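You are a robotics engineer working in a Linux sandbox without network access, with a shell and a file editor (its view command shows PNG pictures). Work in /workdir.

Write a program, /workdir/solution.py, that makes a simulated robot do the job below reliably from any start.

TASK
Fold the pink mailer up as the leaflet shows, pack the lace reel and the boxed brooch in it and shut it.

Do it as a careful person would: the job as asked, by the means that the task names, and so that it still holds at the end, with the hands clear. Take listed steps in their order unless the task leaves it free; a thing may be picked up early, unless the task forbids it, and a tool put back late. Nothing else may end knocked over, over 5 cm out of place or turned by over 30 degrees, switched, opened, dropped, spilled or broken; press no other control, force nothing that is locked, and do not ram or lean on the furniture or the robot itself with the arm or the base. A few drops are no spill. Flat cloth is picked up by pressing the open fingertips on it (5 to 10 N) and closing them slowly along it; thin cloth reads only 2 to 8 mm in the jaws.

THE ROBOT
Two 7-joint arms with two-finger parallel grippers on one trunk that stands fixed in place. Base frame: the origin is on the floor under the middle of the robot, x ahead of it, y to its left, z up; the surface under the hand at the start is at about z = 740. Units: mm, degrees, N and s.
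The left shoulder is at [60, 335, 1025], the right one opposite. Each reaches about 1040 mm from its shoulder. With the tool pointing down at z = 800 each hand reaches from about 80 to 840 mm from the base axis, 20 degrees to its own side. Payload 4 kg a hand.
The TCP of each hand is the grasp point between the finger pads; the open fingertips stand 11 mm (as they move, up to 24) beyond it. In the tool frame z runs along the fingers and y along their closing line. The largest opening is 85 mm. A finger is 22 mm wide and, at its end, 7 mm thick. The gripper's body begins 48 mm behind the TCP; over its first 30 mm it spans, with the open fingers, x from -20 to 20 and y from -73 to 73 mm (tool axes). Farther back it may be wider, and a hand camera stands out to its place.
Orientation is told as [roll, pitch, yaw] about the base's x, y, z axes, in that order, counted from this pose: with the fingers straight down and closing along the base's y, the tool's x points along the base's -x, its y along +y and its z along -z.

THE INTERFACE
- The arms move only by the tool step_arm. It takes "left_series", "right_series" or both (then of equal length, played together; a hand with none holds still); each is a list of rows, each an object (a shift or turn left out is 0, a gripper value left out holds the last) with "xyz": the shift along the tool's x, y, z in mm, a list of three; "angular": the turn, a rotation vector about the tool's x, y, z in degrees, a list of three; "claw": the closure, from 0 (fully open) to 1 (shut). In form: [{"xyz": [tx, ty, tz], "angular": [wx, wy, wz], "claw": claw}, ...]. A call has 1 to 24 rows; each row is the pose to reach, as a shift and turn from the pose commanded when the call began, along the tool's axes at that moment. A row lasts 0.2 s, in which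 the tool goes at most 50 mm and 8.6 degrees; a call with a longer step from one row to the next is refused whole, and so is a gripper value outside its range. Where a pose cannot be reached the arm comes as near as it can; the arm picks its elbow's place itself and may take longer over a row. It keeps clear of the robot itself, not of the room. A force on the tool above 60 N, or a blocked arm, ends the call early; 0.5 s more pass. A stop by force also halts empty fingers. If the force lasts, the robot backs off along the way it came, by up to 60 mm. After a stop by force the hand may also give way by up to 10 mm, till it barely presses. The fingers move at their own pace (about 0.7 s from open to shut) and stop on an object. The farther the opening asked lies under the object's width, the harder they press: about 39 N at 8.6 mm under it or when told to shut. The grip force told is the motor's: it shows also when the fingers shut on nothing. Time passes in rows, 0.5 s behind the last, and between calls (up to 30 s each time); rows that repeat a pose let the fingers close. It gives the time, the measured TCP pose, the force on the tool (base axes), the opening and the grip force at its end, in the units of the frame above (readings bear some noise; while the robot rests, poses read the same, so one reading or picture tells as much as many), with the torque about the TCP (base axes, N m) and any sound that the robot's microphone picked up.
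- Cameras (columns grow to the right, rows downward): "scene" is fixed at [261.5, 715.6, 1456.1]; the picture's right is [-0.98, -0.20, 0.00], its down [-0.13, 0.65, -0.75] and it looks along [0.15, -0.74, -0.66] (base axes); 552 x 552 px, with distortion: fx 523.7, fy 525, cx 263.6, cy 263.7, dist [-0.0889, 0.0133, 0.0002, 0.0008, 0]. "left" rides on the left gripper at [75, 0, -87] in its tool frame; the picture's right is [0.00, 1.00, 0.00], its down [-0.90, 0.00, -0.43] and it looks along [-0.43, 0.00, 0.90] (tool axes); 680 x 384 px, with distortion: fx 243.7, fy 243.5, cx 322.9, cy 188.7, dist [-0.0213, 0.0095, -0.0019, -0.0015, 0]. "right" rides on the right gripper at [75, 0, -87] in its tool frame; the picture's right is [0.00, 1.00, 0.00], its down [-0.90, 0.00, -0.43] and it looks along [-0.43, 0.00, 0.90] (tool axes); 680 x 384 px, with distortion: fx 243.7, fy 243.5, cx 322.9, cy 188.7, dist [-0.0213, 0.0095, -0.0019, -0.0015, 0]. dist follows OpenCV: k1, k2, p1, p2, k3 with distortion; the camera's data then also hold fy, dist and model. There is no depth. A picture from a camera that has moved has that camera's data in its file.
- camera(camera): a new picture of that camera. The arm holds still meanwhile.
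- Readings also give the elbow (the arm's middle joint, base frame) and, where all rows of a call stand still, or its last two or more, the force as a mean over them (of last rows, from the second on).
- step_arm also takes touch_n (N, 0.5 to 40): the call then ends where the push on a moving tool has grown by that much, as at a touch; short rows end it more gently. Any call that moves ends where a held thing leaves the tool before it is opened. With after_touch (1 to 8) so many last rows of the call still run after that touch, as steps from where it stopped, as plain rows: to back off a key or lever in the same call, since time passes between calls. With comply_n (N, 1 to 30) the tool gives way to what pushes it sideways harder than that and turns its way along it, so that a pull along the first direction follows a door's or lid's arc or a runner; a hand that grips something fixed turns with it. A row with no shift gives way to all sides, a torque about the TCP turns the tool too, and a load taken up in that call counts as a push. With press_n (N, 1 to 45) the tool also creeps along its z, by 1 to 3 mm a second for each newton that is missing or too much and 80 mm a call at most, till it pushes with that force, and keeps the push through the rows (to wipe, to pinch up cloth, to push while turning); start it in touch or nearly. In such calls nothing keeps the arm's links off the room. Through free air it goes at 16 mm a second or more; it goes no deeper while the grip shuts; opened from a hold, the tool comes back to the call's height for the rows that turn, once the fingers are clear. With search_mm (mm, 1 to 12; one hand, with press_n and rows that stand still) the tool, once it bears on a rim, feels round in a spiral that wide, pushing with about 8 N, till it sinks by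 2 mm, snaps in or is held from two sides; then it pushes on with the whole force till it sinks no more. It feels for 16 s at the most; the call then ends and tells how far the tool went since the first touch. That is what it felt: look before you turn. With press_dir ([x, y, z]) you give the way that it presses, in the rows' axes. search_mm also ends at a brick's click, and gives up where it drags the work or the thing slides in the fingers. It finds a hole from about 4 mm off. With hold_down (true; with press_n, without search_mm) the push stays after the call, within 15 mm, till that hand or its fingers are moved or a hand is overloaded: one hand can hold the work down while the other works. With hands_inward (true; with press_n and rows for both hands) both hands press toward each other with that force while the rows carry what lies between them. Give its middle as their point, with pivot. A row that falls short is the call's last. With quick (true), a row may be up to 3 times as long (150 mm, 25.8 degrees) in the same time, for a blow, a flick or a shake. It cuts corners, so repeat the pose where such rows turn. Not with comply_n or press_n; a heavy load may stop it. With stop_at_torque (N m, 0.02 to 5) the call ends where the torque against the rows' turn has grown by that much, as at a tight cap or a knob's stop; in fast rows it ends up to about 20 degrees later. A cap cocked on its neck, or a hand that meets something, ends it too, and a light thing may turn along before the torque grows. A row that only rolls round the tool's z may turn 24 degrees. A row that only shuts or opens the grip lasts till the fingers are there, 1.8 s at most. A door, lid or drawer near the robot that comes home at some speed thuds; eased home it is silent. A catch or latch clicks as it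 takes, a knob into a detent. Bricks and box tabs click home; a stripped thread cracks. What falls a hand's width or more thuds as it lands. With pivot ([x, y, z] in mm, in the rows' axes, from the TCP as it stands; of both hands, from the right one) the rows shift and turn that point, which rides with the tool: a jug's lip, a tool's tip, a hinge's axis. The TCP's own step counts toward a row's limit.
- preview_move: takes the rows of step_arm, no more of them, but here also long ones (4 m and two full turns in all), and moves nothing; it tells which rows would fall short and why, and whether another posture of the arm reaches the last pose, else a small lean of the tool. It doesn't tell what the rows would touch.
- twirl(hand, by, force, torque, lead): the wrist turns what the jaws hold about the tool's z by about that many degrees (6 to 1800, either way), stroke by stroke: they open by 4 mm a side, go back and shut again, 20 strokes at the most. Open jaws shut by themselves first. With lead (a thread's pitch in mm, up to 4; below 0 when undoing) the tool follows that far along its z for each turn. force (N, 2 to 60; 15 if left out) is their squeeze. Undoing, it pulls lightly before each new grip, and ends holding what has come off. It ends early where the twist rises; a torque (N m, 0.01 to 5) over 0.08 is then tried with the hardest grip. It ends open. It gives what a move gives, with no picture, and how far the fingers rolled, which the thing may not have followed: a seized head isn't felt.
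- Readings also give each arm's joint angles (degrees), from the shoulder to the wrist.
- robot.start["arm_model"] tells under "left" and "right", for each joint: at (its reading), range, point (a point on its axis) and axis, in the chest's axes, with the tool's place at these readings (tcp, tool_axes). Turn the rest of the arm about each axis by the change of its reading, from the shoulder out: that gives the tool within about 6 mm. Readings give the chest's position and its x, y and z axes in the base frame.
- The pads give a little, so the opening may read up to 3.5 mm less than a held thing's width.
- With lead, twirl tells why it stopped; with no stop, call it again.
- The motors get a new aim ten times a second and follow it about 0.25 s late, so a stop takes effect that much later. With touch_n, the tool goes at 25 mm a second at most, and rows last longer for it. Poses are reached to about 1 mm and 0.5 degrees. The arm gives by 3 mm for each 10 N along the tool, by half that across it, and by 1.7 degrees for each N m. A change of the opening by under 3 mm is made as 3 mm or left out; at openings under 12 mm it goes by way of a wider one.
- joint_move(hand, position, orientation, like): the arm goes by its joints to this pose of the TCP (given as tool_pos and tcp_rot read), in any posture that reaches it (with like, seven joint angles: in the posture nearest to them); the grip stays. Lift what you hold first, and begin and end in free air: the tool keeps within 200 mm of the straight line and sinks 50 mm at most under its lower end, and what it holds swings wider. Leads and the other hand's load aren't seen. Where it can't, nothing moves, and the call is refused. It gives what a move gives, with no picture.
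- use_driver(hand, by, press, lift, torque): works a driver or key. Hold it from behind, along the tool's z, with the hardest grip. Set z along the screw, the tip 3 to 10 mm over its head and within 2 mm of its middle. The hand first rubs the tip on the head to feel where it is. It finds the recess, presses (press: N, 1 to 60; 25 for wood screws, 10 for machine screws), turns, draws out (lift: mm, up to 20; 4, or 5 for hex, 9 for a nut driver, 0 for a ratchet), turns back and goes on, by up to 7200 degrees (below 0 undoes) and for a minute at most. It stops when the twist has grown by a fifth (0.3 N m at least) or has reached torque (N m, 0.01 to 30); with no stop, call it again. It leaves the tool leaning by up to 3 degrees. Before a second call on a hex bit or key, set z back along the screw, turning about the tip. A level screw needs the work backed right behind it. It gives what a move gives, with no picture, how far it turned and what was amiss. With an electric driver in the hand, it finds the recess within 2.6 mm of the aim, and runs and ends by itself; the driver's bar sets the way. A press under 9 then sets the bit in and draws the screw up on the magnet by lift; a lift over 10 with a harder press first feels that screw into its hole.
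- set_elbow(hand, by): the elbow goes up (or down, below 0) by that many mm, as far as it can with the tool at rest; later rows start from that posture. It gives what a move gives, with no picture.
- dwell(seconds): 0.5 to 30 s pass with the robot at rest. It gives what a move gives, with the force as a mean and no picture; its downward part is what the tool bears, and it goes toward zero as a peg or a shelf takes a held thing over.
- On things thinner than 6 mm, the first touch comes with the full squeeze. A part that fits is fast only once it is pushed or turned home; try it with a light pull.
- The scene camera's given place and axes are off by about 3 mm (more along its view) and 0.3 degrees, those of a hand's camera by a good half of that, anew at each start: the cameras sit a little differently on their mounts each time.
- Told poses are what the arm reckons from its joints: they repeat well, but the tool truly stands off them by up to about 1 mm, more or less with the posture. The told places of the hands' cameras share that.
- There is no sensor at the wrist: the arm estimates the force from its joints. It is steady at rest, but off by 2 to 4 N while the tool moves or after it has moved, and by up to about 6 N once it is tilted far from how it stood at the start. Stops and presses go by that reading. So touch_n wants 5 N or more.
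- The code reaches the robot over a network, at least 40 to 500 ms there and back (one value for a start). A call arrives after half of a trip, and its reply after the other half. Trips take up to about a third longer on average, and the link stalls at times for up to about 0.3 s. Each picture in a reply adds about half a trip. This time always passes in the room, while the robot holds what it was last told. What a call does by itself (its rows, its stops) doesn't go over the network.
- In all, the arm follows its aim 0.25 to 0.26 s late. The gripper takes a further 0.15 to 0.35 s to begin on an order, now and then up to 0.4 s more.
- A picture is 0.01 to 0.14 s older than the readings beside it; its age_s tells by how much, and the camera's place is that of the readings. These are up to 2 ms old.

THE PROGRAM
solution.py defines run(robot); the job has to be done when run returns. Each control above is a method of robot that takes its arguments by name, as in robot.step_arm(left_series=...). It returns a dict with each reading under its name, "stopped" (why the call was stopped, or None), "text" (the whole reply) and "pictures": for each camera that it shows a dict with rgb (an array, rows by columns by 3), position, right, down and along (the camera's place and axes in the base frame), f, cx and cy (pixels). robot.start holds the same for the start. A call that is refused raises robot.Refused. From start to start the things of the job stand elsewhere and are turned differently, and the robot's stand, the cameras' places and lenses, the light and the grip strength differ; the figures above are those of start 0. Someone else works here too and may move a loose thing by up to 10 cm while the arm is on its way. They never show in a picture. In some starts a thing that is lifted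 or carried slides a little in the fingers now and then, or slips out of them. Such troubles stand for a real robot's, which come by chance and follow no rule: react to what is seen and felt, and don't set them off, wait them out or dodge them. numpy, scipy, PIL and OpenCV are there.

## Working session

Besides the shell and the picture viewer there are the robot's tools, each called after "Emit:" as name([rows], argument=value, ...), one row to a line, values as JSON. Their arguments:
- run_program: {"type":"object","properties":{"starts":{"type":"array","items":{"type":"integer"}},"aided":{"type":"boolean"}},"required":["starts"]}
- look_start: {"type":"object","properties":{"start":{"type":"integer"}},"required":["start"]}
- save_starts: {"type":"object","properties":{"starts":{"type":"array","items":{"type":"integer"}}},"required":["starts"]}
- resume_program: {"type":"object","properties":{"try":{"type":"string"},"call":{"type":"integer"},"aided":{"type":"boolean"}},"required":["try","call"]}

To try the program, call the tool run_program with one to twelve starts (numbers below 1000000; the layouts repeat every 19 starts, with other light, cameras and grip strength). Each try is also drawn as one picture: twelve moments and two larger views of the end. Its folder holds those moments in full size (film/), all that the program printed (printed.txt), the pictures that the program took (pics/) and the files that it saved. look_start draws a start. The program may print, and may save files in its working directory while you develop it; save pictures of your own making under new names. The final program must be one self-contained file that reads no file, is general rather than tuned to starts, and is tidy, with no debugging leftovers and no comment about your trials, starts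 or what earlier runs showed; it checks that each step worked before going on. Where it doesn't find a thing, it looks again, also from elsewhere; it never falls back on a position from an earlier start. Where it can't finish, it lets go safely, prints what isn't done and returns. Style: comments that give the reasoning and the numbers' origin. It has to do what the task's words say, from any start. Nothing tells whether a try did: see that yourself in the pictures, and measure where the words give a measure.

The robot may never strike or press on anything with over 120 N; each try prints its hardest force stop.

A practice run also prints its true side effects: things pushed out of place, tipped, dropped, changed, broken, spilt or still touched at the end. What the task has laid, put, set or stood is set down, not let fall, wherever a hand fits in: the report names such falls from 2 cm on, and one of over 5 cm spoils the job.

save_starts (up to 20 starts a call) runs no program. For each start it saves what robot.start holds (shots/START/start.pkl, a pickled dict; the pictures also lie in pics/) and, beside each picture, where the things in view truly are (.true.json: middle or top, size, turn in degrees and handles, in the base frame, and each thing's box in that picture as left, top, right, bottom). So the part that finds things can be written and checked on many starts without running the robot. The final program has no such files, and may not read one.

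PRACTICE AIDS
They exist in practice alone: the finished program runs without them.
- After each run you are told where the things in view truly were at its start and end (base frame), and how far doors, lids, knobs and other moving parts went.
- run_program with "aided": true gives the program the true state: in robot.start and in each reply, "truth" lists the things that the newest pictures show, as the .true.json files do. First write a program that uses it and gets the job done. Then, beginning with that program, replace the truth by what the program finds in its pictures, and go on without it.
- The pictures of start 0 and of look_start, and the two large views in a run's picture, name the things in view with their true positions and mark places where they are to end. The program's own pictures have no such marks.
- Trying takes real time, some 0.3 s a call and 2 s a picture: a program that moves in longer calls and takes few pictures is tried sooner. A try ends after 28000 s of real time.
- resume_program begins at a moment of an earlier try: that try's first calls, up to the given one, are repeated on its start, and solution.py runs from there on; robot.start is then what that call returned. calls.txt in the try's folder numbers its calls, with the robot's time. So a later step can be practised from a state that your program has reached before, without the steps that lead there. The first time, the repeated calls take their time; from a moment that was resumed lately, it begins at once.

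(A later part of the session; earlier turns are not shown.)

```bash
cd /workdir && cat src/p3_arms.py src/p4_job.py
```

```text
# ---------------------------------------------------------------------------------------------
# Arms
# ---------------------------------------------------------------------------------------------

class Failed(Exception):
    """A step didn't work and can't be put right."""


class Slipped(Exception):
    """The thing being carried has left the jaws."""


class Arms:
    """Moves by absolute waypoints (TCP, tool axes, opening); a None in one keeps the last value."""

    def __init__(self, robot):
        self.robot, self.now = robot, robot.start
        self.aim = {s: self.pose(s) for s in HAND}  # the commanded poses, which rows count from
        self.strained = set()  # hands whose commanded pose is only estimated, after a push
        self.mounts = {s: np.zeros(6) for s in HAND}
        self.clicks = 0

    def pose(self, s):
        turn = Rotation.from_euler('xyz', self.now[HAND[s] + '_tcp_rot'], degrees=True)
        return vec(*self.now[HAND[s] + '_tool_pos']), turn.as_matrix() @ DOWN

    def force(self, s):
        return vec(*self.now[HAND[s] + '_force'])

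    def gap(self, s):
        return self.now[HAND[s] + '_finger_gap']

    def joints(self, s):
        return self.now[HAND[s] + '_joint angles']

    def load(self, s):
        return np.linalg.norm(self.force(s))

    def miss(self, s):
        return np.linalg.norm(self.pose(s)[0] - self.aim[s][0])

    def settle(self, s):
        """In free air, and after a stop, the measured pose is the commanded one."""
        self.aim[s] = self.pose(s)
        self.strained.discard(s)

    def note(self, reply):
        self.now = reply
        self.clicks += str(reply.get('heard', '')).count('click')

    def view(self, s):
        return View(self.robot.camera(camera=HAND[s])['pictures'][HAND[s]], self.mounts[s])

    def wait(self, seconds):
        self.note(self.robot.dwell(seconds=seconds))

    def grip(self, s, gap):
        """In a call of its own, so that the fingers are there before the arm goes on."""
        self.move({s: [(None, None, gap)] * 2})

    def release(self, s, gap):
        """Open, and end a push, so that the hand doesn't dive when it comes free."""
        self.move({s: [(*self.pose(s), gap)] * 3})

    def press(self, s, newtons, rows=3, hold=True, turn=np.eye(3)):
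        """Bear straight down; with hold the push stays while the other hand works."""
        position, axes = self.aim[s]
        self.play({s: [(position, turn @ axes, None)] * rows}, press_n=newtons, hold_down=hold,
                  press_dir=(axes.T @ vec(0, 0, -1)).tolist())
        self.settle(s)
        self.strained.add(s)
        if hold:  # the arm gives 3 mm for 10 N
            self.aim[s] = self.aim[s][0] - 0.3 * self.force(s) * (0.5, 0.5, 1), turn @ axes

    def move(self, paths, mm=45, deg=8.4, **options):
        """Play each hand's waypoints together, leg by leg, at most mm and deg to a row of 0.2 s.
        Returns False if a touch ended the move."""
        rows = {s: [] for s in paths}
        last = dict(self.aim)
        for k in range(max(map(len, paths.values()))):
            legs, count = {}, 1
            for s, path in paths.items():
                position, axes, gap = path[min(k, len(path) - 1)]
                position = last[s][0] if position is None else position
                axes = last[s][1] if axes is None else axes
                shift, turn = position - last[s][0], Rotation.from_matrix(last[s][1].T @ axes).as_rotvec()
                legs[s], last[s] = (*last[s], shift, turn, gap), (position, axes)
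                size = max(np.linalg.norm(shift) / mm, np.degrees(np.linalg.norm(turn)) / deg)
                count = max(count, int(np.ceil(size - 1e-6)))
            for s, (position, axes, shift, turn, gap) in legs.items():
                rows[s] += [(position + f * shift, axes @ Rotation.from_rotvec(f * turn).as_matrix(), gap)
                            for f in np.arange(1, count + 1) / count]
        return self.play(rows, **options)

    def play(self, rows, carrying=False, **options):
        for first in range(0, max(map(len, rows.values())), 24):
            series = {}
            for s, path in rows.items():
                origin, start = self.aim[s]
                series[HAND[s] + '_series'] = [
                    {'xyz': ((position - origin) @ start).tolist(),
                     'angular': Rotation.from_matrix(start.T @ axes).as_rotvec(degrees=True).tolist(),
                     **({} if gap is None else {'claw': float(np.clip(1 - gap / 85, 0, 1))})}
                    for position, axes, gap in path[first:first + 24]]
                self.aim[s] = path[first:first + 24][-1][:2]
            self.note(self.robot.step_arm(**series, **options))
            stopped = self.now['stopped'] or ''
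            short = re.search(r'out of reach.*?row (\d+).*?short by ([\d.]+) mm', self.now['text'])
            for s in rows:
                if stopped or short or (s in self.strained and self.load(s) < 6):
                    self.settle(s)
            if 'held thing' in stopped and carrying:
                raise Slipped
            # The rest still has to be played if only a flap has passed between the jaws, or if a
            # joint's stop has kept a hand a few mm from one row.
            if 'held thing' in stopped or (short and not stopped and float(short.group(2)) < 12):
                row = re.search(r'row (\d+)', stopped) or short
                first += int(row.group(1)) - bool(stopped) if row else 0
                return self.move({s: path[first:] for s, path in rows.items()}, carrying=carrying, **options)
            if stopped and 'touch_n' in options:
                return False
            if stopped or short:
                raise Failed(stopped or 'a hand cannot reach its place')
            if 'press_n' not in options and any(self.load(s) < 6 and self.miss(s) > 25 for s in rows):
                raise Failed('a hand did not get where it was sent')
        return True

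    def take_posture(self, s, waypoint, joints):
        position, axes, _ = waypoint
        turn = Rotation.from_matrix(axes @ DOWN.T).as_euler('xyz', degrees=True)
        self.note(self.robot.joint_move(hand=HAND[s], position=position.tolist(),
                                        orientation=turn.tolist(), like=list(joints)))
        self.settle(s)


# ---------------------------------------------------------------------------------------------
# The job
#
# A crease gives at about 0.16 N m and springs back to 0.52 (at once) or 0.59 (held for a few
# seconds) of the angle that it was bent to; friction lets it rest up to 14 degrees below that.
# So flaps that have to stay square by themselves are bent to 160 or 170 degrees. The mailer weighs
# next to nothing: one hand always holds it down while the other folds.
# ---------------------------------------------------------------------------------------------

UP = (0, 0, 1)
# Joint angles for a hand from above and from the side: the elbow is up and a little inward, and the
# wrist is bent backward. Bent forward, the last joint's stop would force the elbow out to the wall.
POSTURE_ABOVE = (44, 26, 41, 85, 162, -93, 0)
POSTURE_SIDE = (5, 46, 40, 115, 108, -84, -13)
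PIVOT = 45         # x of the centre of the smallest circle round the blank (radius 235)
OVERHANG_X = 84    # base's middle behind the table's edge: the front wall overhangs by 30 mm
ROOM = (258, 705)  # wanted range of wrist_room
SURVEY = ((400, 200), (520, 330), (340, 300), (560, 150))  # x and y of the posts to search from
ITEM_NAME = {'round': 'lace reel', 'square': 'boxed brooch'}
# Where the things are set down in the box. The wings hang down to |y| = 60, and the jaws round the
# brooch need room beside the reel, so they hold it in front of its middle. Both sink inward by 3 mm.
SLOT = {'round': (20, 29), 'square': (-10, 35)}
GRIP_X = {'round': 0, 'square': -11}
# The open hand's outermost points from the TCP: fingertips, links, camera and the block behind it.
HAND_CORNERS = np.array([(0, y * s, z) for s in HAND for y, z in ((50, 10), (73, -25), (73, -60))]
                        + [(70, 0, -85), (102, 0, -100), (-55, 0, -100)], float)


class Job:
    def __init__(self, robot):
        self.arms = Arms(robot)
        self.start_views = [View(picture) for picture in robot.start['pictures'].values()]
        self.frame = None      # the mailer's place
        self.angles = {}       # its creases, as last seen or expected
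        self.edge = None       # the table's near edge
        self.items = {}        # shape -> Frame
        self.lifter = RIGHT    # the hand that lifts the front edge; the other one holds
        self.closer = LEFT     # the hand that swings the lid

    # -- Looking --------------------------------------------------------------------------------

    def sight(self, sides, free=None):
        """Update the mailer's place and the free creases from these hands' cameras."""
        seen = Sighting([self.arms.view(s) for s in sides], self.frame, self.angles, free)
        if seen.support < 40:
            raise Failed('the mailer is not seen where it should be')
        self.frame, self.angles = seen.frame, seen.angles
        return seen

    def survey(self):
        """Find the blank, the table's edge and the two things."""
        arms = self.arms
        views, blank = list(self.start_views), None
        for x, y in SURVEY:
            # Pitched back, the cameras look almost straight down and see the edge too.
            posts = {s: (vec(x, s * y, 1030), ry(18) @ DOWN, 85) for s in HAND}
            flipped = [s for s in HAND if arms.joints(s)[5] > 0]
            arms.move({s: [(vec(x, arms.pose(s)[0][1], 1030), None, 85) if s in flipped else posts[s]] for s in HAND})
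            for s in flipped:
                arms.take_posture(s, posts[s], POSTURE_ABOVE)
            above = [arms.view(s) for s in HAND]
            views += above
            blank = find_blank(above) or find_blank(views)
            self.edge = find_table_edge(above) if self.edge is None else self.edge
            self.items = {**self.items, **find_items(above)}
            if len(self.items) < 2:
                self.items = {**find_items(self.start_views), **self.items}
            if blank and self.edge is not None and len(self.items) == 2:
                self.frame = Sighting(above, blank, {}).frame
                return True
        raise Failed('the blank, the table edge, the reel or the brooch was not found')

    # -- Bringing the blank to the table's edge ---------------------------------------------------

    @staticmethod
    def corner(frame, sx, sy, clearance, z):
        """Waypoint with the upright fingertips in the notch between an ear and a side wall."""
        axes = frame.axes.T @ DOWN
        half = (TIP_CORNERS[::2] @ axes.T).max(0)
        return frame.tip((sx * (53 + half[0] + clearance), sy * (128 + half[1] + clearance), z), axes)

    def plan_stroke(self, goal):
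        """(corners by side, frames to pass) of the stroke that turns the blank nearest to the goal.

        Two fingers in opposite notches cage the blank. It is first slid to where it can turn
        clear of the things and with both fingers over the table, and then turned."""
        yaw = wrap(self.frame.yaw - goal.yaw)
        # The blank's circle and half a thing's diagonal make 275 mm.
        places = [place for place in (Frame(np.polyval(self.edge, goal.y) + 160, goal.y + y, goal.yaw) for y in (0, 35, -35))
                  if place.y == goal.y or all(place.offset(item)[0] > 275 for item in self.items.values())]

        def between(a, b):
            count = int(max(a.offset(b)[0] / 22, a.offset(b)[1] / 6)) + 1
            return [Frame(a.x + f * (b.x - a.x), a.y + f * (b.y - a.y), a.yaw + f * wrap(b.yaw - a.yaw))
                    .shifted(-PIVOT, 0) for f in np.arange(1, count + 1) / count]

        def possible(corners, frames):
            for frame in frames:
                at = {s: self.corner(frame, *corners[s], 1.5, 0) for s in HAND}
                if at[LEFT][0][1] - at[RIGHT][0][1] < 70 or not all(  # the arms must not cross
                        ROOM[0] < wrist_room(s, at[s]) < ROOM[1]
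                        and at[s][0][0] > np.polyval(self.edge, at[s][0][1]) + 8 for s in HAND):
                    return False
            return True

        start = self.frame.shifted(PIVOT, 0)
        for left in np.linspace(0, yaw, int(abs(yaw) / 3) + 2)[:-1]:
            for place in places:
                via = place.shifted(0, 0, yaw) if abs(yaw) > 12 else start
                end = place.shifted(0, 0, left) if left else goal.shifted(PIVOT, 0)
                frames = between(start, via) + between(via, end)
                for sx, sy in ((-self.lifter, 1), (self.lifter, 1), (1, -1), (-1, -1)):
                    corners = {LEFT: (sx, sy), RIGHT: (-sx, -sy)}
                    if possible(corners, [self.frame] + frames):
                        return corners, frames
        raise Failed('the hands cannot reach round the blank')

    def sight_blank(self):
        """Look at the flat blank with both cameras, and search for it if it has been moved."""
        views = {s: self.arms.view(s) for s in HAND}
        both = list(views.values())
        guesses = [self.frame] + [frame for frame in [find_blank(both)] if frame]
        seen = max((Sighting(both, frame, {}) for frame in guesses), key=lambda seen: seen.support)
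        if seen.support < 150:
            self.survey()
        else:
            self.frame = seen.frame
        return views

    def place_blank(self):
        """Slide the blank between the two things, with its front wall over the table's edge:
        card this thin can't be got hold of on the bare top."""
        arms = self.arms
        ys = np.arange(-200, 201, 2.0)
        room = np.min([np.abs(ys - item.y) for item in self.items.values()], 0)
        y = ys[np.argmax(np.minimum(room, 320) - 0.2 * np.abs(ys))]
        self.lifter = RIGHT if y > 0 else LEFT  # the far hand, which has room for its wrist
        # The blank trails the fingers by about 5 mm.
        goal = Frame(np.polyval(self.edge, y) + OVERHANG_X, y, -np.degrees(np.arctan(self.edge[0])))
        for _ in range(8):
            corners, frames = self.plan_stroke(goal.shifted(-3, 0))
            before = self.frame
            arms.move({s: [self.corner(before, *corners[s], 9, 110)] for s in HAND})
            self.sight_blank()
            if self.frame.offset(before)[0] > 15 or self.frame.offset(before)[1] > 6:
                continue
            corners, frames = self.plan_stroke(goal.shifted(-3, 0))
            stops = [(self.frame, 9, 60), (self.frame, 9, 8), (self.frame, 9, -0.5), (self.frame, 5, -0.5),
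                     (self.frame, 1.5, -0.5), *[(frame, 1.5, -0.5) for frame in frames],
                     (frames[-1], 1.5, -0.5), (frames[-1], 9, 0), (frames[-1], 9, 30), (frames[-1], 9, 120)]
            arms.move({s: [self.corner(f, *corners[s], clearance, z) for f, clearance, z in stops] for s in HAND})
            self.frame = frames[-1]
            views = self.sight_blank()
            x, y, _ = goal.local(self.frame.origin)
            if abs(x) < 8 and abs(y) < 15 and self.frame.offset(goal)[1] < 5:
                return self.calibrate_cameras(views)
        raise Failed('the blank could not be brought to the table edge')

    def calibrate_cameras(self, views):
        """The folds need the mailer's place to about 1.5 mm; a camera's mount alone is off by more."""
        arms = self.arms
        arms.move({s: [self.frame.tip((20, s * 170, 130), from_side(s, 50))] for s in HAND})
        mounts, frame, support = calibrate({s: [views[s], arms.view(s)] for s in HAND}, self.frame)
        if support < 400:
            raise Failed('the blank is not seen well enough')
        arms.mounts, self.frame = mounts, frame
        return True
```

```bash
cd /workdir && cat src/p5_fold.py
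```

```text
    # -- The back wall and the front wall -----------------------------------------------------------

    def lifting(self, x, z, lean):
        """Waypoint of the lifter's shut fingers, with the tips' edge that faces the card at x, z.
        They lean back, so that the card's edge rests on them, and stay clear of its thumb notch."""
        return self.frame.tip((x, self.lifter * 26, z), ry(-lean) @ DOWN, at=(-11, 0, TIP))

    def holding(self, x, y, z, slant=(52, 90, 8)):
        """Waypoint of the other hand's shut fingers, z above the table and y to their own side."""
        s = -self.lifter
        return self.frame.touch((x, s * y, z), UP, from_side(s, *slant))

    def crease_back(self):
        """Hold the back wall down, swing the base up by the overhanging edge, and tip the blank
        back on its base: the back wall and the lid then stand off the table."""
        arms, lifter, holder = self.arms, self.lifter, -self.lifter
        reach = END_X + 113.5  # from the back crease to the front edge

        def under_edge(angle, lean):  # 20 mm deep, and 3 mm into the card so that it grips
            x = END_X - reach * cos(angle) + 20 * sin(lean) / cos(lean) + 3
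            return self.lifting(x, reach * sin(angle) - 20, lean)

        def on_face(angle, lean):
            return self.lifting(END_X - 146 * cos(angle) - CARD / 2 * sin(angle), 146 * sin(angle), lean)

        def on_top(angle, radius=140):
            place = (END_X + 4 - radius * cos(angle), lifter * 26, radius * sin(angle) + 4)
            return self.frame.tip(place, DOWN, at=(11, 0, TIP))

        behind = (45, 0, 40)  # the hand stays 13 mm behind the base as that swings up
        arms.move({holder: [self.holding(92, y, z, behind) for y, z in ((60, 60), (10, 25), (10, 5))],
                   lifter: [self.lifting(x, z, 12) for x, z in ((-128, 50), (-122, 25), (-119, -20))]})
        arms.press(holder, 20)
        arms.move({lifter: [under_edge(*stop) for stop in ((0, 12), (4, 12), (10, 12), (20, 14), (32, 18))]}, mm=25)
        arms.move({lifter: [under_edge(45, 22), *(on_face(angle, 24) for angle in (60, 75, 88, 96, 96, 96, 96)),
                            on_face(80, 20), on_face(62, 16), on_face(45, 12), self.lifting(-75, 165, 0)]})
        arms.move({holder: [self.holding(92, 40, 35, behind), self.holding(60, 150, 130)],
                   lifter: [self.lifting(-75, 165, 0), on_top(70, 165)]})
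        arms.move({lifter: [*(on_top(angle) for angle in (56, 42, 28, 14, 3)), self.lifting(-60, 130, 0)]})
        self.angles['back'] = 40
        return self.sight(HAND, {'back': 10, 'lid': 5, 'front': 5}).angles['back'] > 22

    def fold_front(self):
        """Hold the base down and bend the front wall far over. Its ears land on the side walls and
        are bent outward, which takes about 17 N."""
        arms, lifter, holder = self.arms, self.lifter, -self.lifter

        def under_edge(angle):
            return self.lifting(-END_X - 62 * cos(angle) + 9, 62 * sin(angle) - 20, 12)

        def on_face(angle, rise=80, radius=52, deeper=0):
            place = vec(-END_X - radius * cos(angle), lifter * 26, CARD / 2 + radius * sin(angle) - deeper)
            return self.frame.touch(place, (-sin(angle), 0, -cos(angle)), ry(-8) @ from_side(lifter, rise, 90), CARD / 2)

        arms.move({holder: [self.holding(24, y, z) for y, z in ((60, 60), (15, 25), (15, 5))],
                   lifter: [self.lifting(x, z, 12) for x, z in ((-120, 60), (-122, 20), (-119, -20))]})
        arms.press(holder, 30)
        arms.move({lifter: [under_edge(angle) for angle in (0, 0, 8, 16, 26, 38, 50)]}, mm=20)
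        arms.move({lifter: [on_face(65, 90, 44), on_face(80, 88, 48), on_face(100, 85, 50), on_face(120),
                            on_face(140, 78, deeper=2)]}, mm=25)
        arms.move({lifter: [on_face(152, 78, deeper=8), on_face(160, 78, deeper=10)]}, mm=6)
        arms.wait(3)
        arms.move({lifter: [*(on_face(angle) for angle in (150, 130, 110, 90, 70)),
                            self.frame.tip((-85, lifter * 26, 90), from_side(lifter, 80, 90)),
                            self.frame.tip((-20, lifter * 130, 140), from_side(lifter, 60, 45), 50)]})
        self.angles.update({'front': 92, ('front ear', LEFT): -42, ('front ear', RIGHT): -42})
        return self.sight([lifter], {'front': 15, 'back': 10}).angles['front'] > 70

    def pinched(self, s):
        """Shut the jaws, and tell whether one thickness of card is between them."""
        self.arms.move({s: [(None, None, 0)] * 5})
        return 1.5 < self.arms.gap(s) < 5

    def bear_down(self, s, newtons=20):
        """Press the mailer on the table by a pinched wall. The push tips the hand up by a degree,
        which would lift the far side, so the hand dips against that."""
        self.arms.press(s, newtons, turn=rx(s * newtons / 18))

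    def hold_back_wall(self):
        """Slide the open jaws over the back wall's flat ear, raise the wall and pinch it. That hand
        then holds the mailer, and keeps the wall square, which the side wall needs to roll over."""
        arms, s, holder = self.arms, self.lifter, -self.lifter

        def astride(angle, x, y, gap):
            axes = ry(90 - angle) @ from_side(s, 21)
            return self.frame.tip((END_X + x, s * y, 32), axes, gap, at=(0, 0, tip_reach(gap)))

        arms.move({s: [self.frame.tip((20, s * 150, 120), from_side(s, 45, 15), 50),
                       self.frame.tip((76, s * 170, 90), from_side(s, 30, -18), 50), astride(70, 28, 150, 50)],
                   holder: [self.holding(20, 18, 14), self.holding(-24, 30, 12), self.holding(-24, 30, 4)]})
        arms.press(holder, 20)
        arms.move({s: [astride(70, 28, 90, 50)]})
        arms.move({s: [astride(74, 5, 88, 50), astride(80, -12, 76, 50), astride(90, -21, 66, 50)]}, mm=15)
        arms.move({s: [astride(90, -14, 64, 34), astride(90, -6, 64, 18), astride(90, 0, 64, 0)]})
        if not self.pinched(s):
            arms.grip(s, 50)
            arms.move({s: [astride(90, 0, 150, 50)]})
            self.sight([s], {'back': 10})
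            return False
        arms.move({holder: [self.holding(-22, 60, 60), self.frame.tip((20, holder * 150, 130), from_side(holder, 45, 45, 8))]})
        self.angles['back'] = 90
        return True

    def move_in(self):
        """Drag the mailer from the edge to where both wrists have room to come from the sides."""
        arms, s, old = self.arms, self.lifter, self.frame
        self.frame = Frame(max(np.polyval(self.edge, old.y) + 120, 430), old.y, 0)
        position, axes = arms.pose(s)
        end = self.frame.point(old.local(position)), self.frame.axes @ old.axes.T @ axes
        arms.move({s: [(position + vec(0, 0, 1.5), axes, 0), (end[0] + vec(0, 0, 1.5), end[1], 0), (*end, 0)],
                   -s: [(None, None, 0), self.side_post(-s)]}, mm=30)
        self.bear_down(s)
        self.sight([-s], {'front': 10, 'lid': 5})
        return 1.5 < arms.gap(s) < 5

    # -- Ears and side walls ------------------------------------------------------------------------

    def side_post(self, s):
        """Waypoint from which this hand's camera sees the whole mailer."""
        return self.frame.tip((-10, s * 215, 100), from_side(s, 40, 0, -8))

    def mind_elbow(self, s):
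        """At the side post, take up the posture again if the elbow has wandered off."""
        if np.abs(np.subtract(self.arms.joints(s), POSTURE_SIDE))[[2, 5]].max() > 18:
            self.arms.take_posture(s, self.side_post(s), POSTURE_SIDE)

    def swing_flap(self, s, end, crease_y, z, axes, peak, start_x=84, longer=0, hold=0):
        """Carry a flap of the wall at this end (+1 back, -1 front) round its upright crease with the
        shut fingers, and go out the same way: farther out, its tip would catch on the pads.
        A crease yields to 5 N, so more than that at the peak tells that the fingers got stuck."""
        arms = self.arms

        def at(x, y, higher=0):
            return self.frame.tip((end * x, s * y, z + higher), axes)

        def behind(angle):
            radius = longer + np.interp(angle, (10, 85, 110, 165), (35, 30, 39, 39))
            place = (end * (END_X + 1 - radius * sin(angle)), s * (crease_y + radius * cos(angle)), z)
            return self.frame.touch(place, (end * cos(angle), s * sin(angle), 0), axes, CARD / 2)

        angles = [angle for angle in (10, 35, 60, 85, 110, 130, 150) if angle < peak] + [peak]
        arms.move({s: [at(start_x, 150, 11), at(start_x - 2, 112), *map(behind, angles)]}, mm=30)
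        free = arms.load(s) < 14
        if hold:
            arms.wait(hold)
        arms.move({s: [*(behind(angle) for angle in angles[:3:-1] + [100]), at(21, crease_y + 26), at(21, 145, 8)]}, mm=30)
        return free

    def poking(self, s, x):
        """Waypoints that push the ear at x in to 100 degrees. It then rests at the top of its
        friction's range; under 75 degrees its foot would stand on the side wall and lock it."""
        return [self.frame.tip((x, s * y, z), from_side(s, 28)) for y, z in ((135, 22), (100, 17), (81, 17), (135, 22))]

    def fold_ears(self, s):
        """The ears are pushed at their feet: higher up, the push would tip their wall."""
        arms = self.arms
        self.mind_elbow(s)
        for name, end, swing, start_x in (('back ear', 1, -16, 84), ('front ear', -1, 10, 112)):
            if self.angles.get((name, s), 0) < 60:
                free = self.swing_flap(s, end, EAR_Y, 16.5, from_side(s, 28, 0, swing), 165, start_x, hold=0.5)
                self.angles[name, s] = 84 if free else 45
                if not free:
                    break
        # The hand has brushed the back ear while at the front one. And until the first side wall
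        # is up, the front wall isn't held and has sunk back a little.
        stops = ((-84, 130), (-84, 66), (-66, 66), (-60, 66), (-60, 66), (-74, 66), (-74, 150)) if s != self.lifter else ()
        arms.move({s: [*self.poking(s, 20), *(self.frame.tip((x, s * y, 42), from_side(s, 28)) for x, y in stops), self.side_post(s)]})
        ears = [(name, s) for name in ('back ear', 'front ear')]
        seen = self.sight([s], {ear: 15 for ear in ears if self.angles[ear] > 60})
        return all(seen.angles[ear] >= 60 for ear in ears)

    def raise_side(self, s):
        """The holder tips the mailer so that a finger gets under the side flap. The finger raises
        it till the outer wall lies on the ears, and goes on to break the crease at the wall's top."""
        arms, holder = self.arms, -s

        def at(y, z, rise):
            return self.frame.tip((-22, s * y, z), from_side(s, rise))

        def behind(angle, radius, rise, slope):
            """At this angle and radius about the foot crease, against card of this slope."""
            place = (-22, s * (SIDE_Y + radius * cos(angle)), CARD / 2 + radius * sin(angle))
            return self.frame.touch(place, (0, s * sin(slope), -cos(slope)), from_side(s, rise), CARD / 2)

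        # It tips about the other side's wall if that stands, else about the ear that lies there.
        far, tilt = (SIDE_Y, 10) if self.angles.get(('outer', holder), 0) else (120, 9)
        position, axes = arms.pose(holder)
        pivot, turn = self.frame.point((0, holder * far, 0)), self.frame.axes @ rx(s * tilt) @ self.frame.axes.T
        tipped = pivot + turn @ (position + vec(0, 0, 2) - pivot), turn @ axes, 0
        arms.move({s: [at(236, 70, 36), at(228, 26, 33)], holder: [tipped]}, deg=3)
        arms.move({s: [at(194, 12, 33)]})
        arms.move({holder: [(position - vec(0, 0, 5), axes, 0)]}, deg=3)
        self.bear_down(holder)
        arms.move({s: [behind(*stop) for stop in ((25, 101, 30, 40), (40, 99, 28, 60), (55, 97, 30, 80),
                                                  (70, 95, 35, 95), (85, 93, 40, 110), (100, 91, 45, 130),
                                                  (112, 88, 50, 150), (120, 80, 60, 170), (125, 70, 65, 190))]}, mm=20)
        arms.move({s: [at(55, 85, 60), at(90, 95, 50), at(140, 90, 42), self.side_post(s)]})
        self.angles.update({('outer', s): 47, ('top', s): 45})
        seen = self.sight([s], {('outer', s): 10, ('top', s): 10, ('inner', s): 5})
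        if seen.angles['outer', s] < 15:
            arms.move({s: [self.frame.tip((0, s * 140, 60), from_side(s, 28)), *self.poking(s, 20), *self.poking(s, -20),
                           self.frame.tip((0, s * 140, 60), from_side(s, 28)), self.side_post(s)]})
        return seen.angles['outer', s] > 25 and seen.angles['top', s] > 20

    def roll_side(self, s):
        """One open finger raises the outer wall again, the other rolls the inner wall over the
        ears; then the jaws shut on the double wall, and a push on its top sends the tab home."""
        arms, upright = self.arms, ry(-15) @ DOWN  # the lean keeps the hand off the lid

        def outer_finger(y, z, rise, gap):
            axes = ry(-15) @ from_side(s, rise, 90)
            return self.frame.tip((-5, s * y, z), axes, gap, at=(0, s * gap / 2, tip_reach(gap)))

        def above(x, y, z, gap=0):
            return self.frame.tip((x, s * y, z), upright, gap)

        clicks = arms.clicks
        self.mind_elbow(s)
        arms.move({s: [outer_finger(205, 50, 38, 50)]})
        arms.move({s: [outer_finger(y, z, 38, 50) for y, z in ((195, 38), (165, 42), (135, 46), (110, 47), (86, 46))]}, mm=30)
        arms.move({s: [outer_finger(85.5, *stop) for stop in ((44, 60, 50), (38, 75, 45), (32, 90, 40), (27, 90, 34))]}, mm=20)
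        arms.move({s: [outer_finger(85, 25, 90, 22)] * 2 + [above(-5, 80, 23)] * 5}, mm=20)
        rolled = 6 < arms.gap(s) < 13  # outer wall, ear and inner wall
        arms.move({s: [above(-5, 78, 23, 30)] * 3 + [above(-25, 78, 90, 30)]})
        if rolled:
            arms.move({s: [above(-10, 78, 95)] * 2 + [above(0, 78, 72)]})
            arms.press(s, 14, rows=8, hold=False)
            if arms.clicks == clicks:
                arms.press(s, 24, rows=6, hold=False)
            arms.move({s: [above(-10, 76, 100)]})
        self.angles.update({('outer', s): 90, ('top', s): 90, ('inner', s): 90})
        return rolled and arms.clicks > clicks

    def change_hands(self):
        """The free hand pinches the front wall, and the other lets go of the back wall."""
        arms, s = self.arms, -self.lifter

        def astride(y, z):
            return self.frame.tip((-END_X - 1, s * y, z), from_side(s, 60), 35)

        arms.move({s: [self.frame.tip((-30, s * 75, 125), from_side(s, 70, 45), 35), astride(64, 80), astride(40, 38)]})
        if not self.pinched(s):
            arms.grip(s, 35)
            arms.move({s: [astride(64, 90), self.side_post(s)]})
            self.sight([s], {'front': 10})
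            return False
        self.bear_down(s)
        arms.release(-s, 30)
        arms.move({-s: [self.frame.tip((54, -s * 150, 38), from_side(-s, 21), 30), self.side_post(-s)]})
        self.sight([-s], {('front ear', -s): 10})
        return True
```

```bash
cd /workdir && cat src/p6_pack.py src/p7_run.py dev/harness.py dev/build.py
```

```text
    def let_go_of_box(self):
        arms, s = self.arms, -self.lifter
        arms.release(s, 35)
        arms.move({s: [self.frame.tip((-52, s * 66, 90), from_side(s, 60), 35), self.side_post(s)],
                   -s: [(None, None, None), self.side_post(-s)]})
        seen = self.sight(HAND, {'lid': 5, **{('outer', s): 5 for s in HAND}})
        self.closer = self.hand_for(self.items['round'])
        return all(abs(seen.angles['outer', s] - 90) < 12 for s in HAND)

    # -- Packing ----------------------------------------------------------------------------------

    def hand_for(self, item):
        return LEFT if self.frame.local(item.origin)[1] > 0 else RIGHT

    def plan_grasp(self, shape):
        """(hand, Frame of the thing turned to the jaws, lean) with room for the wrist and the hand.

        The jaws close across the box. The reel goes to the back of it, so that hand leans away
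        from the lid. The last joint's range lets a hand turn inward only."""
        item = self.items[shape]
        s, mailer = self.hand_for(item), rim_points(self.frame, self.angles)
        if shape == 'round':
            choices = [(s * yaw, 17) for yaw in range(0, 181, 15)]
        else:
            choices = [(s * ((s * item.yaw + 20) % 90 - 20 + more), lean) for lean in (0, 10) for more in (0, 90)]

        def want(choice):
            position, axes, _ = waypoint = self.gripping(Frame(item.x, item.y, choice[0]), shape, choice[1], 0, 0)
            hand = position + HAND_CORNERS @ axes.T
            clearance = np.linalg.norm(hand[:, None] - mailer, axis=2).min()
            return max(ROOM[0] + 10 - wrist_room(s, waypoint), 0) + 2 * max(25 - clearance, 0)

        yaw, lean = min(choices, key=want)
        return s, Frame(item.x, item.y, yaw), lean

    @staticmethod
    def gripping(place, shape, lean, z, gap, tilt=0):
        """Waypoint of the jaws round a thing that is z above this place. The tilt is about its lower
        edge on the side that the hand then leans to."""
        tips = vec(GRIP_X[shape], 0, 5 + 11 * sin(lean))  # their lowest corner 5 mm up the thing
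        edge = vec(0, -np.sign(tilt) * ITEM_WIDTH / 2, 0)
        return place.tip(edge + rx(tilt) @ (tips - edge) + vec(0, 0, z), rx(tilt) @ ry(-lean) @ DOWN, gap,
                         at=(0, 0, tip_reach(ITEM_WIDTH)))

    def spot_item(self, s, shape):
        """Whether this hand's camera shows the thing where it was; else note where it is now."""
        view, item = self.arms.view(s), self.items[shape]
        score, place = fit_item(view, item.x, item.y, TABLE_Z + ITEM_HEIGHT, shape, reach=50)
        if score < ITEM_SCORE:
            place = find_items([view]).get(shape) or self.search_item(shape)
            self.items[shape] = place
            return False
        self.items[shape] = place
        return place.offset(item)[0] < 12

    def search_item(self, shape):
        """Look over the table from above, from several places."""
        arms = self.arms
        arms.move({s: [(vec(*arms.aim[s][0][:2], 1000), None, 85)] for s in HAND})
        for x, y in SURVEY:
            arms.move({s: [(vec(x, self.frame.y / 2 + s * y, 1030), ry(18) @ DOWN, 85)] for s in HAND})
            place = find_items([arms.view(s) for s in HAND]).get(shape)
            if place:
                return place
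        raise Failed('the %s is not to be seen' % ITEM_NAME[shape])

    def pick_up(self, shape):
        """Returns the hand that holds the thing, its place and the hand's lean; None if it failed."""
        arms = self.arms
        for z in (110, 45):  # it may have been moved meanwhile: look from above, and again from close by
            if z > 100:
                s, place, lean = self.plan_grasp(shape)
            arms.move({s: [self.gripping(place, shape, lean, z, 85)]})
            if not self.spot_item(s, shape):
                arms.move({s: [(arms.aim[s][0] + vec(0, 0, max(110 - z, 0)), None, 85)]})
                return None
            item = self.items[shape]
            place = Frame(item.x, item.y, place.yaw + (wrap(item.yaw - place.yaw, 90) if shape == 'square' else 0))
        arms.move({s: [self.gripping(place, shape, lean, 28, 85)]})
        if arms.move({s: [self.gripping(place, shape, lean, 0, 85)]}, touch_n=10):
            arms.move({s: [(None, None, 44)] * 5})
            if abs(arms.gap(s) - 53) < 4:
                return s, place, lean
            arms.grip(s, 85)
        arms.move({s: [self.gripping(place, shape, lean, 110, 85)]})
        return None

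    def pack(self, shape):
        """The hand's links are wider than the box leaves room for beside a wall, so the thing is
        tilted, set down on its inner edge and let go. It is carried low for as long as it can be."""
        arms = self.arms
        held = self.pick_up(shape)
        if not held:
            return False
        s, place, lean = held
        side = self.closer if shape == 'round' else -self.closer
        x, y = SLOT[shape]

        def over_slot(z, gap, back=0, inward=0):
            return self.gripping(self.frame.shifted(x - back, side * (y - inward)), shape, lean, CARD + 0.5 + z, gap, side * 17)

        beside = self.frame.shifted(-20, s * 215)
        try:
            arms.move({s: [self.gripping(place, shape, lean, 15, 44), self.gripping(beside, shape, lean, 18, 44),
                           self.gripping(self.frame.shifted(-20, s * 135), shape, lean, 78, 44),
                           over_slot(75, 44, 12, 15), over_slot(40, 44, 4, 8), over_slot(14, 44)]}, carrying=True)
            arms.move({s: [over_slot(0, 44)]}, carrying=True, touch_n=8)
        except Slipped:
            self.items[shape] = Frame(*arms.pose(s)[0][:2], 0)
            if abs(self.frame.local(arms.pose(s)[0])[1]) > SIDE_Y:
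                arms.move({s: [(arms.pose(s)[0] + vec(0, 0, 80), None, 85)]})
                return False
        arms.release(s, 62)
        arms.move({s: [(arms.aim[s][0] + vec(0, 0, 20), None, 62), over_slot(55, 62, 0, 8), over_slot(110, 62, 20, 8),
                       self.frame.tip((0, 0, 125), DOWN, 85)]})
        found = self.find_in_box(s, shape)
        arms.move({s: [self.frame.tip((-20, s * 140, 140), from_side(s, 70, 45), 85), self.side_post(s)]})
        return found

    def find_in_box(self, s, shape):
        score, place = fit_item(self.arms.view(s), *self.frame.origin[:2], TABLE_Z + CARD + ITEM_HEIGHT, shape, reach=50)
        if score > 0.4:
            self.items[shape] = place
        return score > 0.4

    # -- The lid ------------------------------------------------------------------------------------
    #
    # It has no catch: only the tuck flap's spring against the front wall keeps it shut. So that
    # flap is bent no farther than it takes to enter, and is held from its first bend until it is in.

    def hold_lid(self):
        """Slide the open jaws over a flat wing and pinch the upright lid."""
        arms, s = self.arms, -self.closer
        arms.move({side: [self.side_post(side)] for side in HAND})
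        for side in HAND:
            self.mind_elbow(side)
        self.sight(HAND, {'lid': 5})

        def astride(y):
            return self.frame.tip((END_X + 0.8, s * y, 115), from_side(s, 10), 36)

        arms.move({s: [astride(160), astride(59)]})
        if not self.pinched(s):
            arms.grip(s, 36)
            arms.move({s: [astride(160)]})
            return False
        self.bear_down(s, 15)
        return True

    def hold_wing(self):
        """Fold the other wing square and pinch it flat on the lid, as a handle to swing the lid by."""
        arms, s = self.arms, self.closer

        def astride(x, y, gap):
            return self.frame.tip((x, s * y, 125), from_side(s, 14, 0, 3), gap, at=(0, 0, tip_reach(gap)))

        arms.move({s: [self.frame.tip((40, s * 180, 125), from_side(s, 20, 0, -16))]})
        self.swing_flap(s, 1, WING_Y, 118, from_side(s, 10, 0, -16), 140, longer=2)
        arms.move({s: [astride(40, 135, 50)] * 3 + [astride(40, 90, 50), astride(40, 52, 50)]}, mm=20)
        arms.move({s: [astride(44, 52, 36), astride(48, 52, 20)] + [astride(51, 52, 0)] * 5})
        if not 4.5 < arms.gap(s) < 14:  # lid and wing, with the crease's bulge
            arms.grip(s, 36)
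            arms.move({s: [astride(44, 160, 36)]})
            return False
        self.bear_down(s, 15)
        self.angles['wing', s] = 175
        return True

    def fold_wing(self):
        arms, s = self.arms, -self.closer
        if arms.gap(s) > 1:
            arms.release(s, 30)
            arms.move({s: [self.frame.tip((END_X + 0.8, s * 150, 120), from_side(s, 10), 30)]})
        self.swing_flap(s, 1, WING_Y, 118, from_side(s, 10, 0, -16), 172, longer=2, hold=1.5)
        self.angles['wing', s] = 96
        arms.move({s: [self.frame.tip((-10, s * 200, 150), from_side(s, 30, 0, -8))]})
        return self.sight([s], {('wing', s): 15}).angles['wing', s] > 80

    def on_lid(self, lid, off=CARD / 2):
        """Waypoint of the free hand's shut fingers on the lid's outside, near its front."""
        s = -self.closer
        return self.frame.touch(HINGE + 78 * leaning(lid) + vec(0, s * 10, 0), leaning(lid - 90), from_side(s, 45), off)

    def tuck_in(self):
        """One hand swings the lid while the other bends the tuck flap and leads it in behind the
        front wall; that hand then takes the lid over."""
        arms, s, guide = self.arms, self.closer, -self.closer
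        position, axes = arms.pose(s)

        def swung(lid):
            pivot, turn = self.frame.point(HINGE), self.frame.axes @ ry(-lid) @ self.frame.axes.T
            return pivot + turn @ (position - pivot) - vec(0, 0, 1), turn @ axes, 0

        def on_tuck(lid, tuck, radius=36, off=CARD / 2, y=42):
            place = HINGE + LID * leaning(lid) + radius * leaning(lid + tuck) + vec(0, guide * y, 0)
            return self.frame.touch(place, leaning(lid + tuck - 90), from_side(guide, 15, 0, -4), off)

        def swing(*stops, deg):
            arms.move({s: [swung(stop[0]) for stop in stops], guide: [on_tuck(*stop) for stop in stops]}, deg=deg)

        arms.move({guide: [self.frame.tip((40, guide * 150, 190), from_side(guide, 15, 0, -4)),
                           on_tuck(0, 0, off=14, y=120), on_tuck(0, 0, off=14),
                           *(on_tuck(0, tuck) for tuck in (0, 20, 45, 70, 92))]}, mm=30)
        swing((8, 95), (20, 98), (35, 106), deg=6)
        # The flap's tip clears the front wall from 106 degrees on, and the box gives way to the
        # finger by some 5 degrees. If the tip lands on the wall, the lid's hand feels over 20 N.
        for bend in (117, 123, 129):
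            swing((46, bend, 38), (55, bend, 37), (63, bend - 1, 29), deg=4)
            if arms.load(s) < 15:
                break
        else:
            return False
        swing((65, bend - 4, 27), deg=4)
        arms.move({guide: [on_tuck(65, 111, 25, 16), on_tuck(65, 111, -35, 16), self.on_lid(65, 30), self.on_lid(67)]})
        arms.release(s, 16)
        arms.move({s: [(arms.aim[s][0] + self.frame.axes @ vec(-8, s * 90, 14), None, 16)]}, mm=20)
        return True

    def shut_lid(self):
        """Press the lid home, and wait while its crease takes the set."""
        arms, s = self.arms, -self.closer
        if arms.aim[s][0][2] > TABLE_Z + 130 and abs(self.frame.local(arms.aim[s][0])[1]) > 120:
            arms.move({s: [self.on_lid(60, 60), self.on_lid(60, 10)]})
        arms.move({s: [self.on_lid(78), self.on_lid(88)]}, touch_n=12)
        arms.press(s, 10, rows=6, hold=False)
        arms.wait(3)
        arms.move({s: [self.on_lid(90, 15)]}, mm=4)
        arms.move({s: [self.on_lid(90, 70), self.side_post(s)], -s: [(None, None, 0), self.side_post(-s)]})
        arms.wait(3)
        self.angles.update({'lid': 90, 'tuck': 90, ('wing', LEFT): 98, ('wing', RIGHT): 98})
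        return self.sight(HAND, {'lid': 8}).angles['lid'] > 80

    def clear_hands(self):
        self.arms.move({s: [self.frame.tip((-30, s * 230, 230), from_side(s, 65), 85)] for s in HAND})
        return True

    def give_up(self):
        """Set down what is carried, open the jaws, and draw the hands back along their fingers."""
        arms = self.arms
        for s in HAND:
            arms.settle(s)
            if abs(arms.gap(s) - 53) < 4 and arms.now[HAND[s] + '_finger_force'] > 10:
                arms.move({s: [(arms.aim[s][0] - vec(0, 0, 110), None, None)]}, touch_n=8)
            arms.release(s, min(arms.gap(s) + 12, 85))
            back = arms.aim[s][0] - 80 * arms.aim[s][1][:, 2]
            arms.move({s: [(back, None, None), (vec(*back[:2], max(back[2], TABLE_Z + 200)), None, None)]}, touch_n=20)

    def pack_reel(self):
        return self.pack('round')

    def pack_brooch(self):
        return self.pack('square')

    def first_ears(self):
        return self.fold_ears(-self.lifter)

    def first_raise(self):
        return self.raise_side(-self.lifter)

    def first_roll(self):
        return self.roll_side(-self.lifter)

    def second_ears(self):
        return self.fold_ears(self.lifter)

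    def second_raise(self):
        return self.raise_side(self.lifter)

    def second_roll(self):
        return self.roll_side(self.lifter)


# (step, tries, what it does). A step tells whether it worked and can be begun again if it didn't.
STEPS = (
    (Job.survey, 1, 'find the blank and the two things'),
    (Job.place_blank, 1, 'bring the blank to the edge of the table'),
    (Job.crease_back, 3, 'crease the back wall'),
    (Job.fold_front, 3, 'fold the front wall up'),
    (Job.hold_back_wall, 3, 'fold the back wall up'),
    (Job.move_in, 1, 'move the mailer from the edge'),
    (Job.first_ears, 3, 'fold the first ears in'),
    (Job.first_raise, 3, 'raise the first side wall'),
    (Job.first_roll, 3, 'roll the first side wall over'),
    (Job.change_hands, 3, 'change hands'),
    (Job.second_ears, 3, 'fold the other ears in'),
    (Job.second_raise, 3, 'raise the other side wall'),
    (Job.second_roll, 3, 'roll the other side wall over'),
    (Job.let_go_of_box, 1, 'check the box'),
    (Job.pack_reel, 6, 'pack the lace reel'),
    (Job.pack_brooch, 6, 'pack the boxed brooch'),
    (Job.hold_lid, 3, 'take the lid'),
    (Job.hold_wing, 3, 'fold the first wing'),
    (Job.fold_wing, 3, 'fold the other wing'),
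    (Job.tuck_in, 1, 'lead the tuck flap in'),
    (Job.shut_lid, 2, 'shut the lid'),
    (Job.clear_hands, 1, 'clear the hands'),
)


def run(robot):
    job = Job(robot)
    for number, (step, tries, _) in enumerate(STEPS):
        try:
            if not any(step(job) for _ in range(tries)):
                raise Failed('its check failed')
        except (Failed, robot.Refused) as trouble:
            print('Could not %s: %s.' % (STEPS[number][2], trouble))
            print('Not done: %s.' % '; '.join(what for _, _, what in STEPS[number:]))
            with contextlib.suppress(Failed, robot.Refused):
                job.give_up()
            return
    print('The mailer is folded, packed and shut.')

# ======================= development harness (not part of the final program) =======================
import pickle, sys, traceback, time as _time, base64
np.set_printoptions(suppress=True, precision=1, linewidth=250)
_LOG = open('log.txt', 'w')
def log(*a): print(*a, file=_LOG, flush=True)
TRUTH, RECORD, JOINTS = {}, [], []
SHORT = {'front':'fw','back':'bw','lid':'l','tuck':'tf','back ear':'be','front ear':'fe','wing':'lw','outer':'ow','top':'wt','inner':'iw'}
def short(n): return SHORT[n] if isinstance(n,str) else ('l' if n[1]>0 else 'r')+SHORT[n[0]]
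def true_angles(): return {''.join(w[0] for w in n.split()[2:]): t['now'] for n, t in TRUTH.items() if 'now' in t}
def true_pose():
    m = TRUTH.get('pink mailer')
    return None if not m else vec(m['centre'][0], m['centre'][1], wrap(m['yaw'] + 90))
class Spy:
    def __init__(s, robot, n0): s.r, s.start, s.Refused, s.n, s.arms, s.prev, s.where = robot, robot.start, robot.Refused, n0, None, {}, ''; s.see(robot.start)
    def see(s, o):
        for t in o.get('truth') or []: TRUTH[t['name']] = t
    def __getattr__(s, name):
        def call(**kw):
            o = getattr(s.r, name)(**kw); s.n += 1; s.see(o)
            fr = [f for f in traceback.extract_stack()[:-1] if f.name not in ('move','play','view','<listcomp>','<dictcomp>','sight','wait','grip','press','call','release','pinched','bear_down')][-1]
            if name == 'camera':
                RECORD.append((s.n, kw['camera'], {k: dict(v) for k, v in TRUTH.items()})); return o
            JOINTS.append((s.n, name, kw, {k: v for k, v in o.items() if k not in ('pictures', 'truth')}))
            A = true_angles(); ch = ' '.join('%s=%.0f' % (k, v) for k, v in sorted(A.items()) if abs(v - s.prev.get(k, 0)) >= 1.5)
            s.prev.update({k: v for k, v in A.items() if abs(v - s.prev.get(k, 0)) >= 1.5})
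            txt = ''
            for h in HAND:
                if HAND[h] + '_series' in kw or name != 'step_arm':
                    e = np.linalg.norm(vec(*o[HAND[h] + '_tool_pos']) - s.arms.aim[h][0])
                    txt += ' %s F%d,%d,%d e%.0f g%.0f' % (HAND[h][0], *np.round(o[HAND[h] + '_force']), e, o[HAND[h] + '_finger_gap'])
                    if 'press_n' in kw: txt += ' z%.1f' % (o[HAND[h] + '_tool_pos'][2] - 740)
                    if wrist_room(h, s.arms.aim[h]) < 256: txt += ' NEAR'
                    J, E = np.round(o[HAND[h] + '_joint angles']).astype(int), o[HAND[h] + '_elbow']
                    if abs(E[1]) > 600 or E[2] < 900: txt += ' ELBOW%d,%d' % (E[1], E[2])
                    if J[5] > 0 or J[5] < -114 or max(abs(J[4]), abs(J[6])) > 172 or name == 'joint_move' and kw['hand'] == HAND[h]: txt += ' J%s' % J
            txt += ''.join(' TEXT ' + l[:170] for l in o['text'].splitlines() if ':' not in l[:20] and 'joints allow' not in l and 'still pressing' not in l and not o.get('stopped'))
            m = TRUTH.get('pink mailer'); tp = true_pose()
            where = '' if tp is None else '[%d %d %d t%d]' % (*tp, m.get('tilt', 0))
            where, s.where = ('' if where == getattr(s, 'where', '') else where), where
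            log('%d t%.0f %s:%d%s' % (s.n, o['time'], fr.name[:12], fr.lineno, txt), where, ch,
                ('HEARD %s' % o['heard']) if o.get('heard') else '', ('STOP %s' % o['stopped'][:80]) if o.get('stopped') else '')
            return o
        return call
def describe(job, seen):
    tp, A = true_pose(), true_angles(); f = seen.frame
    e = vec(f.x, f.y, f.yaw) - (0 if tp is None else tp); e[2] = wrap(e[2])
    log('   sight', e, '+-', vec(*[seen.spread[k] for k in ('x','y','yaw')]), 'n%d' % seen.support,
        ' '.join('%s %.0f(%.0f)' % (short(k), seen.angles[k], A.get(short(k), np.nan)) for k in seen.spread if k not in ('x','y','yaw')))
_sight = Job.sight
def sight(self, *a, **k):
    RECORD.append(('sight', (self.frame.x, self.frame.y, self.frame.yaw), dict(self.angles), a, k, dict(self.arms.mounts)))
    seen = _sight(self, *a, **k); describe(self, seen); return seen
Job.sight = sight
_fit = fit_item
def fit_item(view, x, y, z, shape, reach=14):
    r = _fit(view, x, y, z, shape, reach)
    if reach > 14: log('   fit', shape, '%.2f' % r[0], vec(r[1].x, r[1].y, r[1].yaw), TRUTH.get(ITEM_NAME[shape], {}).get('centre'))
    return r
def state(job):
    F = lambda f: f and (f.x, f.y, f.yaw)
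    d = {k: v for k, v in job.__dict__.items() if k not in ('arms', 'start_views', 'frame', 'items')}
    return dict(d, frame=F(job.frame), items={k: F(v) for k, v in job.items.items()}, aim=dict(job.arms.aim), strained=set(job.arms.strained), mounts=job.arms.mounts, clicks=job.arms.clicks)
def restore(job, d):
    d = dict(d); job.arms.strained = d.pop('strained', set(HAND)); job.arms.aim, job.arms.mounts, job.arms.clicks = d.pop('aim'), d.pop('mounts'), d.pop('clicks')
    job.frame = Frame(*d.pop('frame')); job.items = {k: Frame(*v) for k, v in d.pop('items').items()}; job.__dict__.update(d)
def run(robot):
    spy = Spy(robot, FIRST_CALL); job = Job(spy); spy.arms = job.arms; STATES = {}
    if STATE: restore(job, pickle.loads(base64.b64decode(STATE)))
    try:
        for name in RUN_STEPS:
            STATES[name] = (spy.n, pickle.dumps(state(job), 2)); pickle.dump(STATES, open('states.pkl', 'wb'))
            for attempt in range(max([n for f, n, _ in STEPS if f.__name__ == name] + [1])):
                if getattr(job, name)(): break
                log('!! %s did not work' % name)
            else: raise Failed(name)
            tp = true_pose(); f = job.frame
            log('== %s done; call %d; frame %s err %s' % (name, spy.n, vec(f.x, f.y, f.yaw), None if tp is None else vec(f.x, f.y, f.yaw) - tp))
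            if name.startswith('pack') or name == 'shut_lid':
                for k, n in ITEM_NAME.items():
                    if n in TRUTH and tp is not None: log('   ', n, 'true', Frame(*tp).local(TRUTH[n]['centre']), TRUTH[n].get('yaw'), TRUTH[n].get('tilt'), 'seen', job.frame.local(job.items[k].origin), job.items[k].yaw)
            if name == 'survey': log('   edge', job.edge * (57, 1), {k: vec(v.x, v.y, v.yaw) for k, v in job.items.items()})
            if name == 'place_blank': log('   mounts', job.arms.mounts, 'lifter', job.lifter)
        STATES['end'] = (spy.n, pickle.dumps(state(job), 2)); pickle.dump(STATES, open('states.pkl', 'wb'))
        log('ALL DONE', ' '.join('%s=%.0f' % kv for kv in sorted(true_angles().items())))
    except Exception:
        log(traceback.format_exc()[-700:]); print('FAILED', sys.exc_info()[1])
    pickle.dump(RECORD, open('record.pkl', 'wb')); pickle.dump(JOINTS, open('joints.pkl', 'wb'))
"""build.py steps(comma list | a..b) [run_dir state_name] [+extra.py]   or   build.py final"""
import sys,glob,pickle,base64,re
args=[a for a in sys.argv[1:] if not a.startswith('+')]; extra=''.join(open(a[1:]).read() for a in sys.argv[1:] if a.startswith('+'))
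src=''.join(open(f).read() for f in sorted(glob.glob('/workdir/src/p*.py')))
if args[0]=='final':
    open('/workdir/solution.py','w').write(src.rstrip()+'\n'); sys.exit()
steps=args[0].split(',')
if '..' in args[0]:
    order=re.findall(r'\(Job\.(\w+),',src); a,b=args[0].split('..'); steps=order[order.index(a) if a else 0:order.index(b)+1 if b else None]
n,st=0,None
if len(args)>1:
    d=glob.glob('/workdir/runs/%s*'%args[1])[0]; S=pickle.load(open(d+'/states.pkl','rb')); n,st=S[args[2] if len(args)>2 else steps[0] if steps[0] in S else 'end']
    st=base64.b64encode(st).decode(); print('resume',d.split('/')[-1],'call',n)
open('/workdir/solution.py','w').write(src+open('/workdir/dev/harness.py').read()+extra+'\nRUN_STEPS=%r\nFIRST_CALL=%d\nSTATE=%r\n'%(steps,n,st))
print(steps)
```

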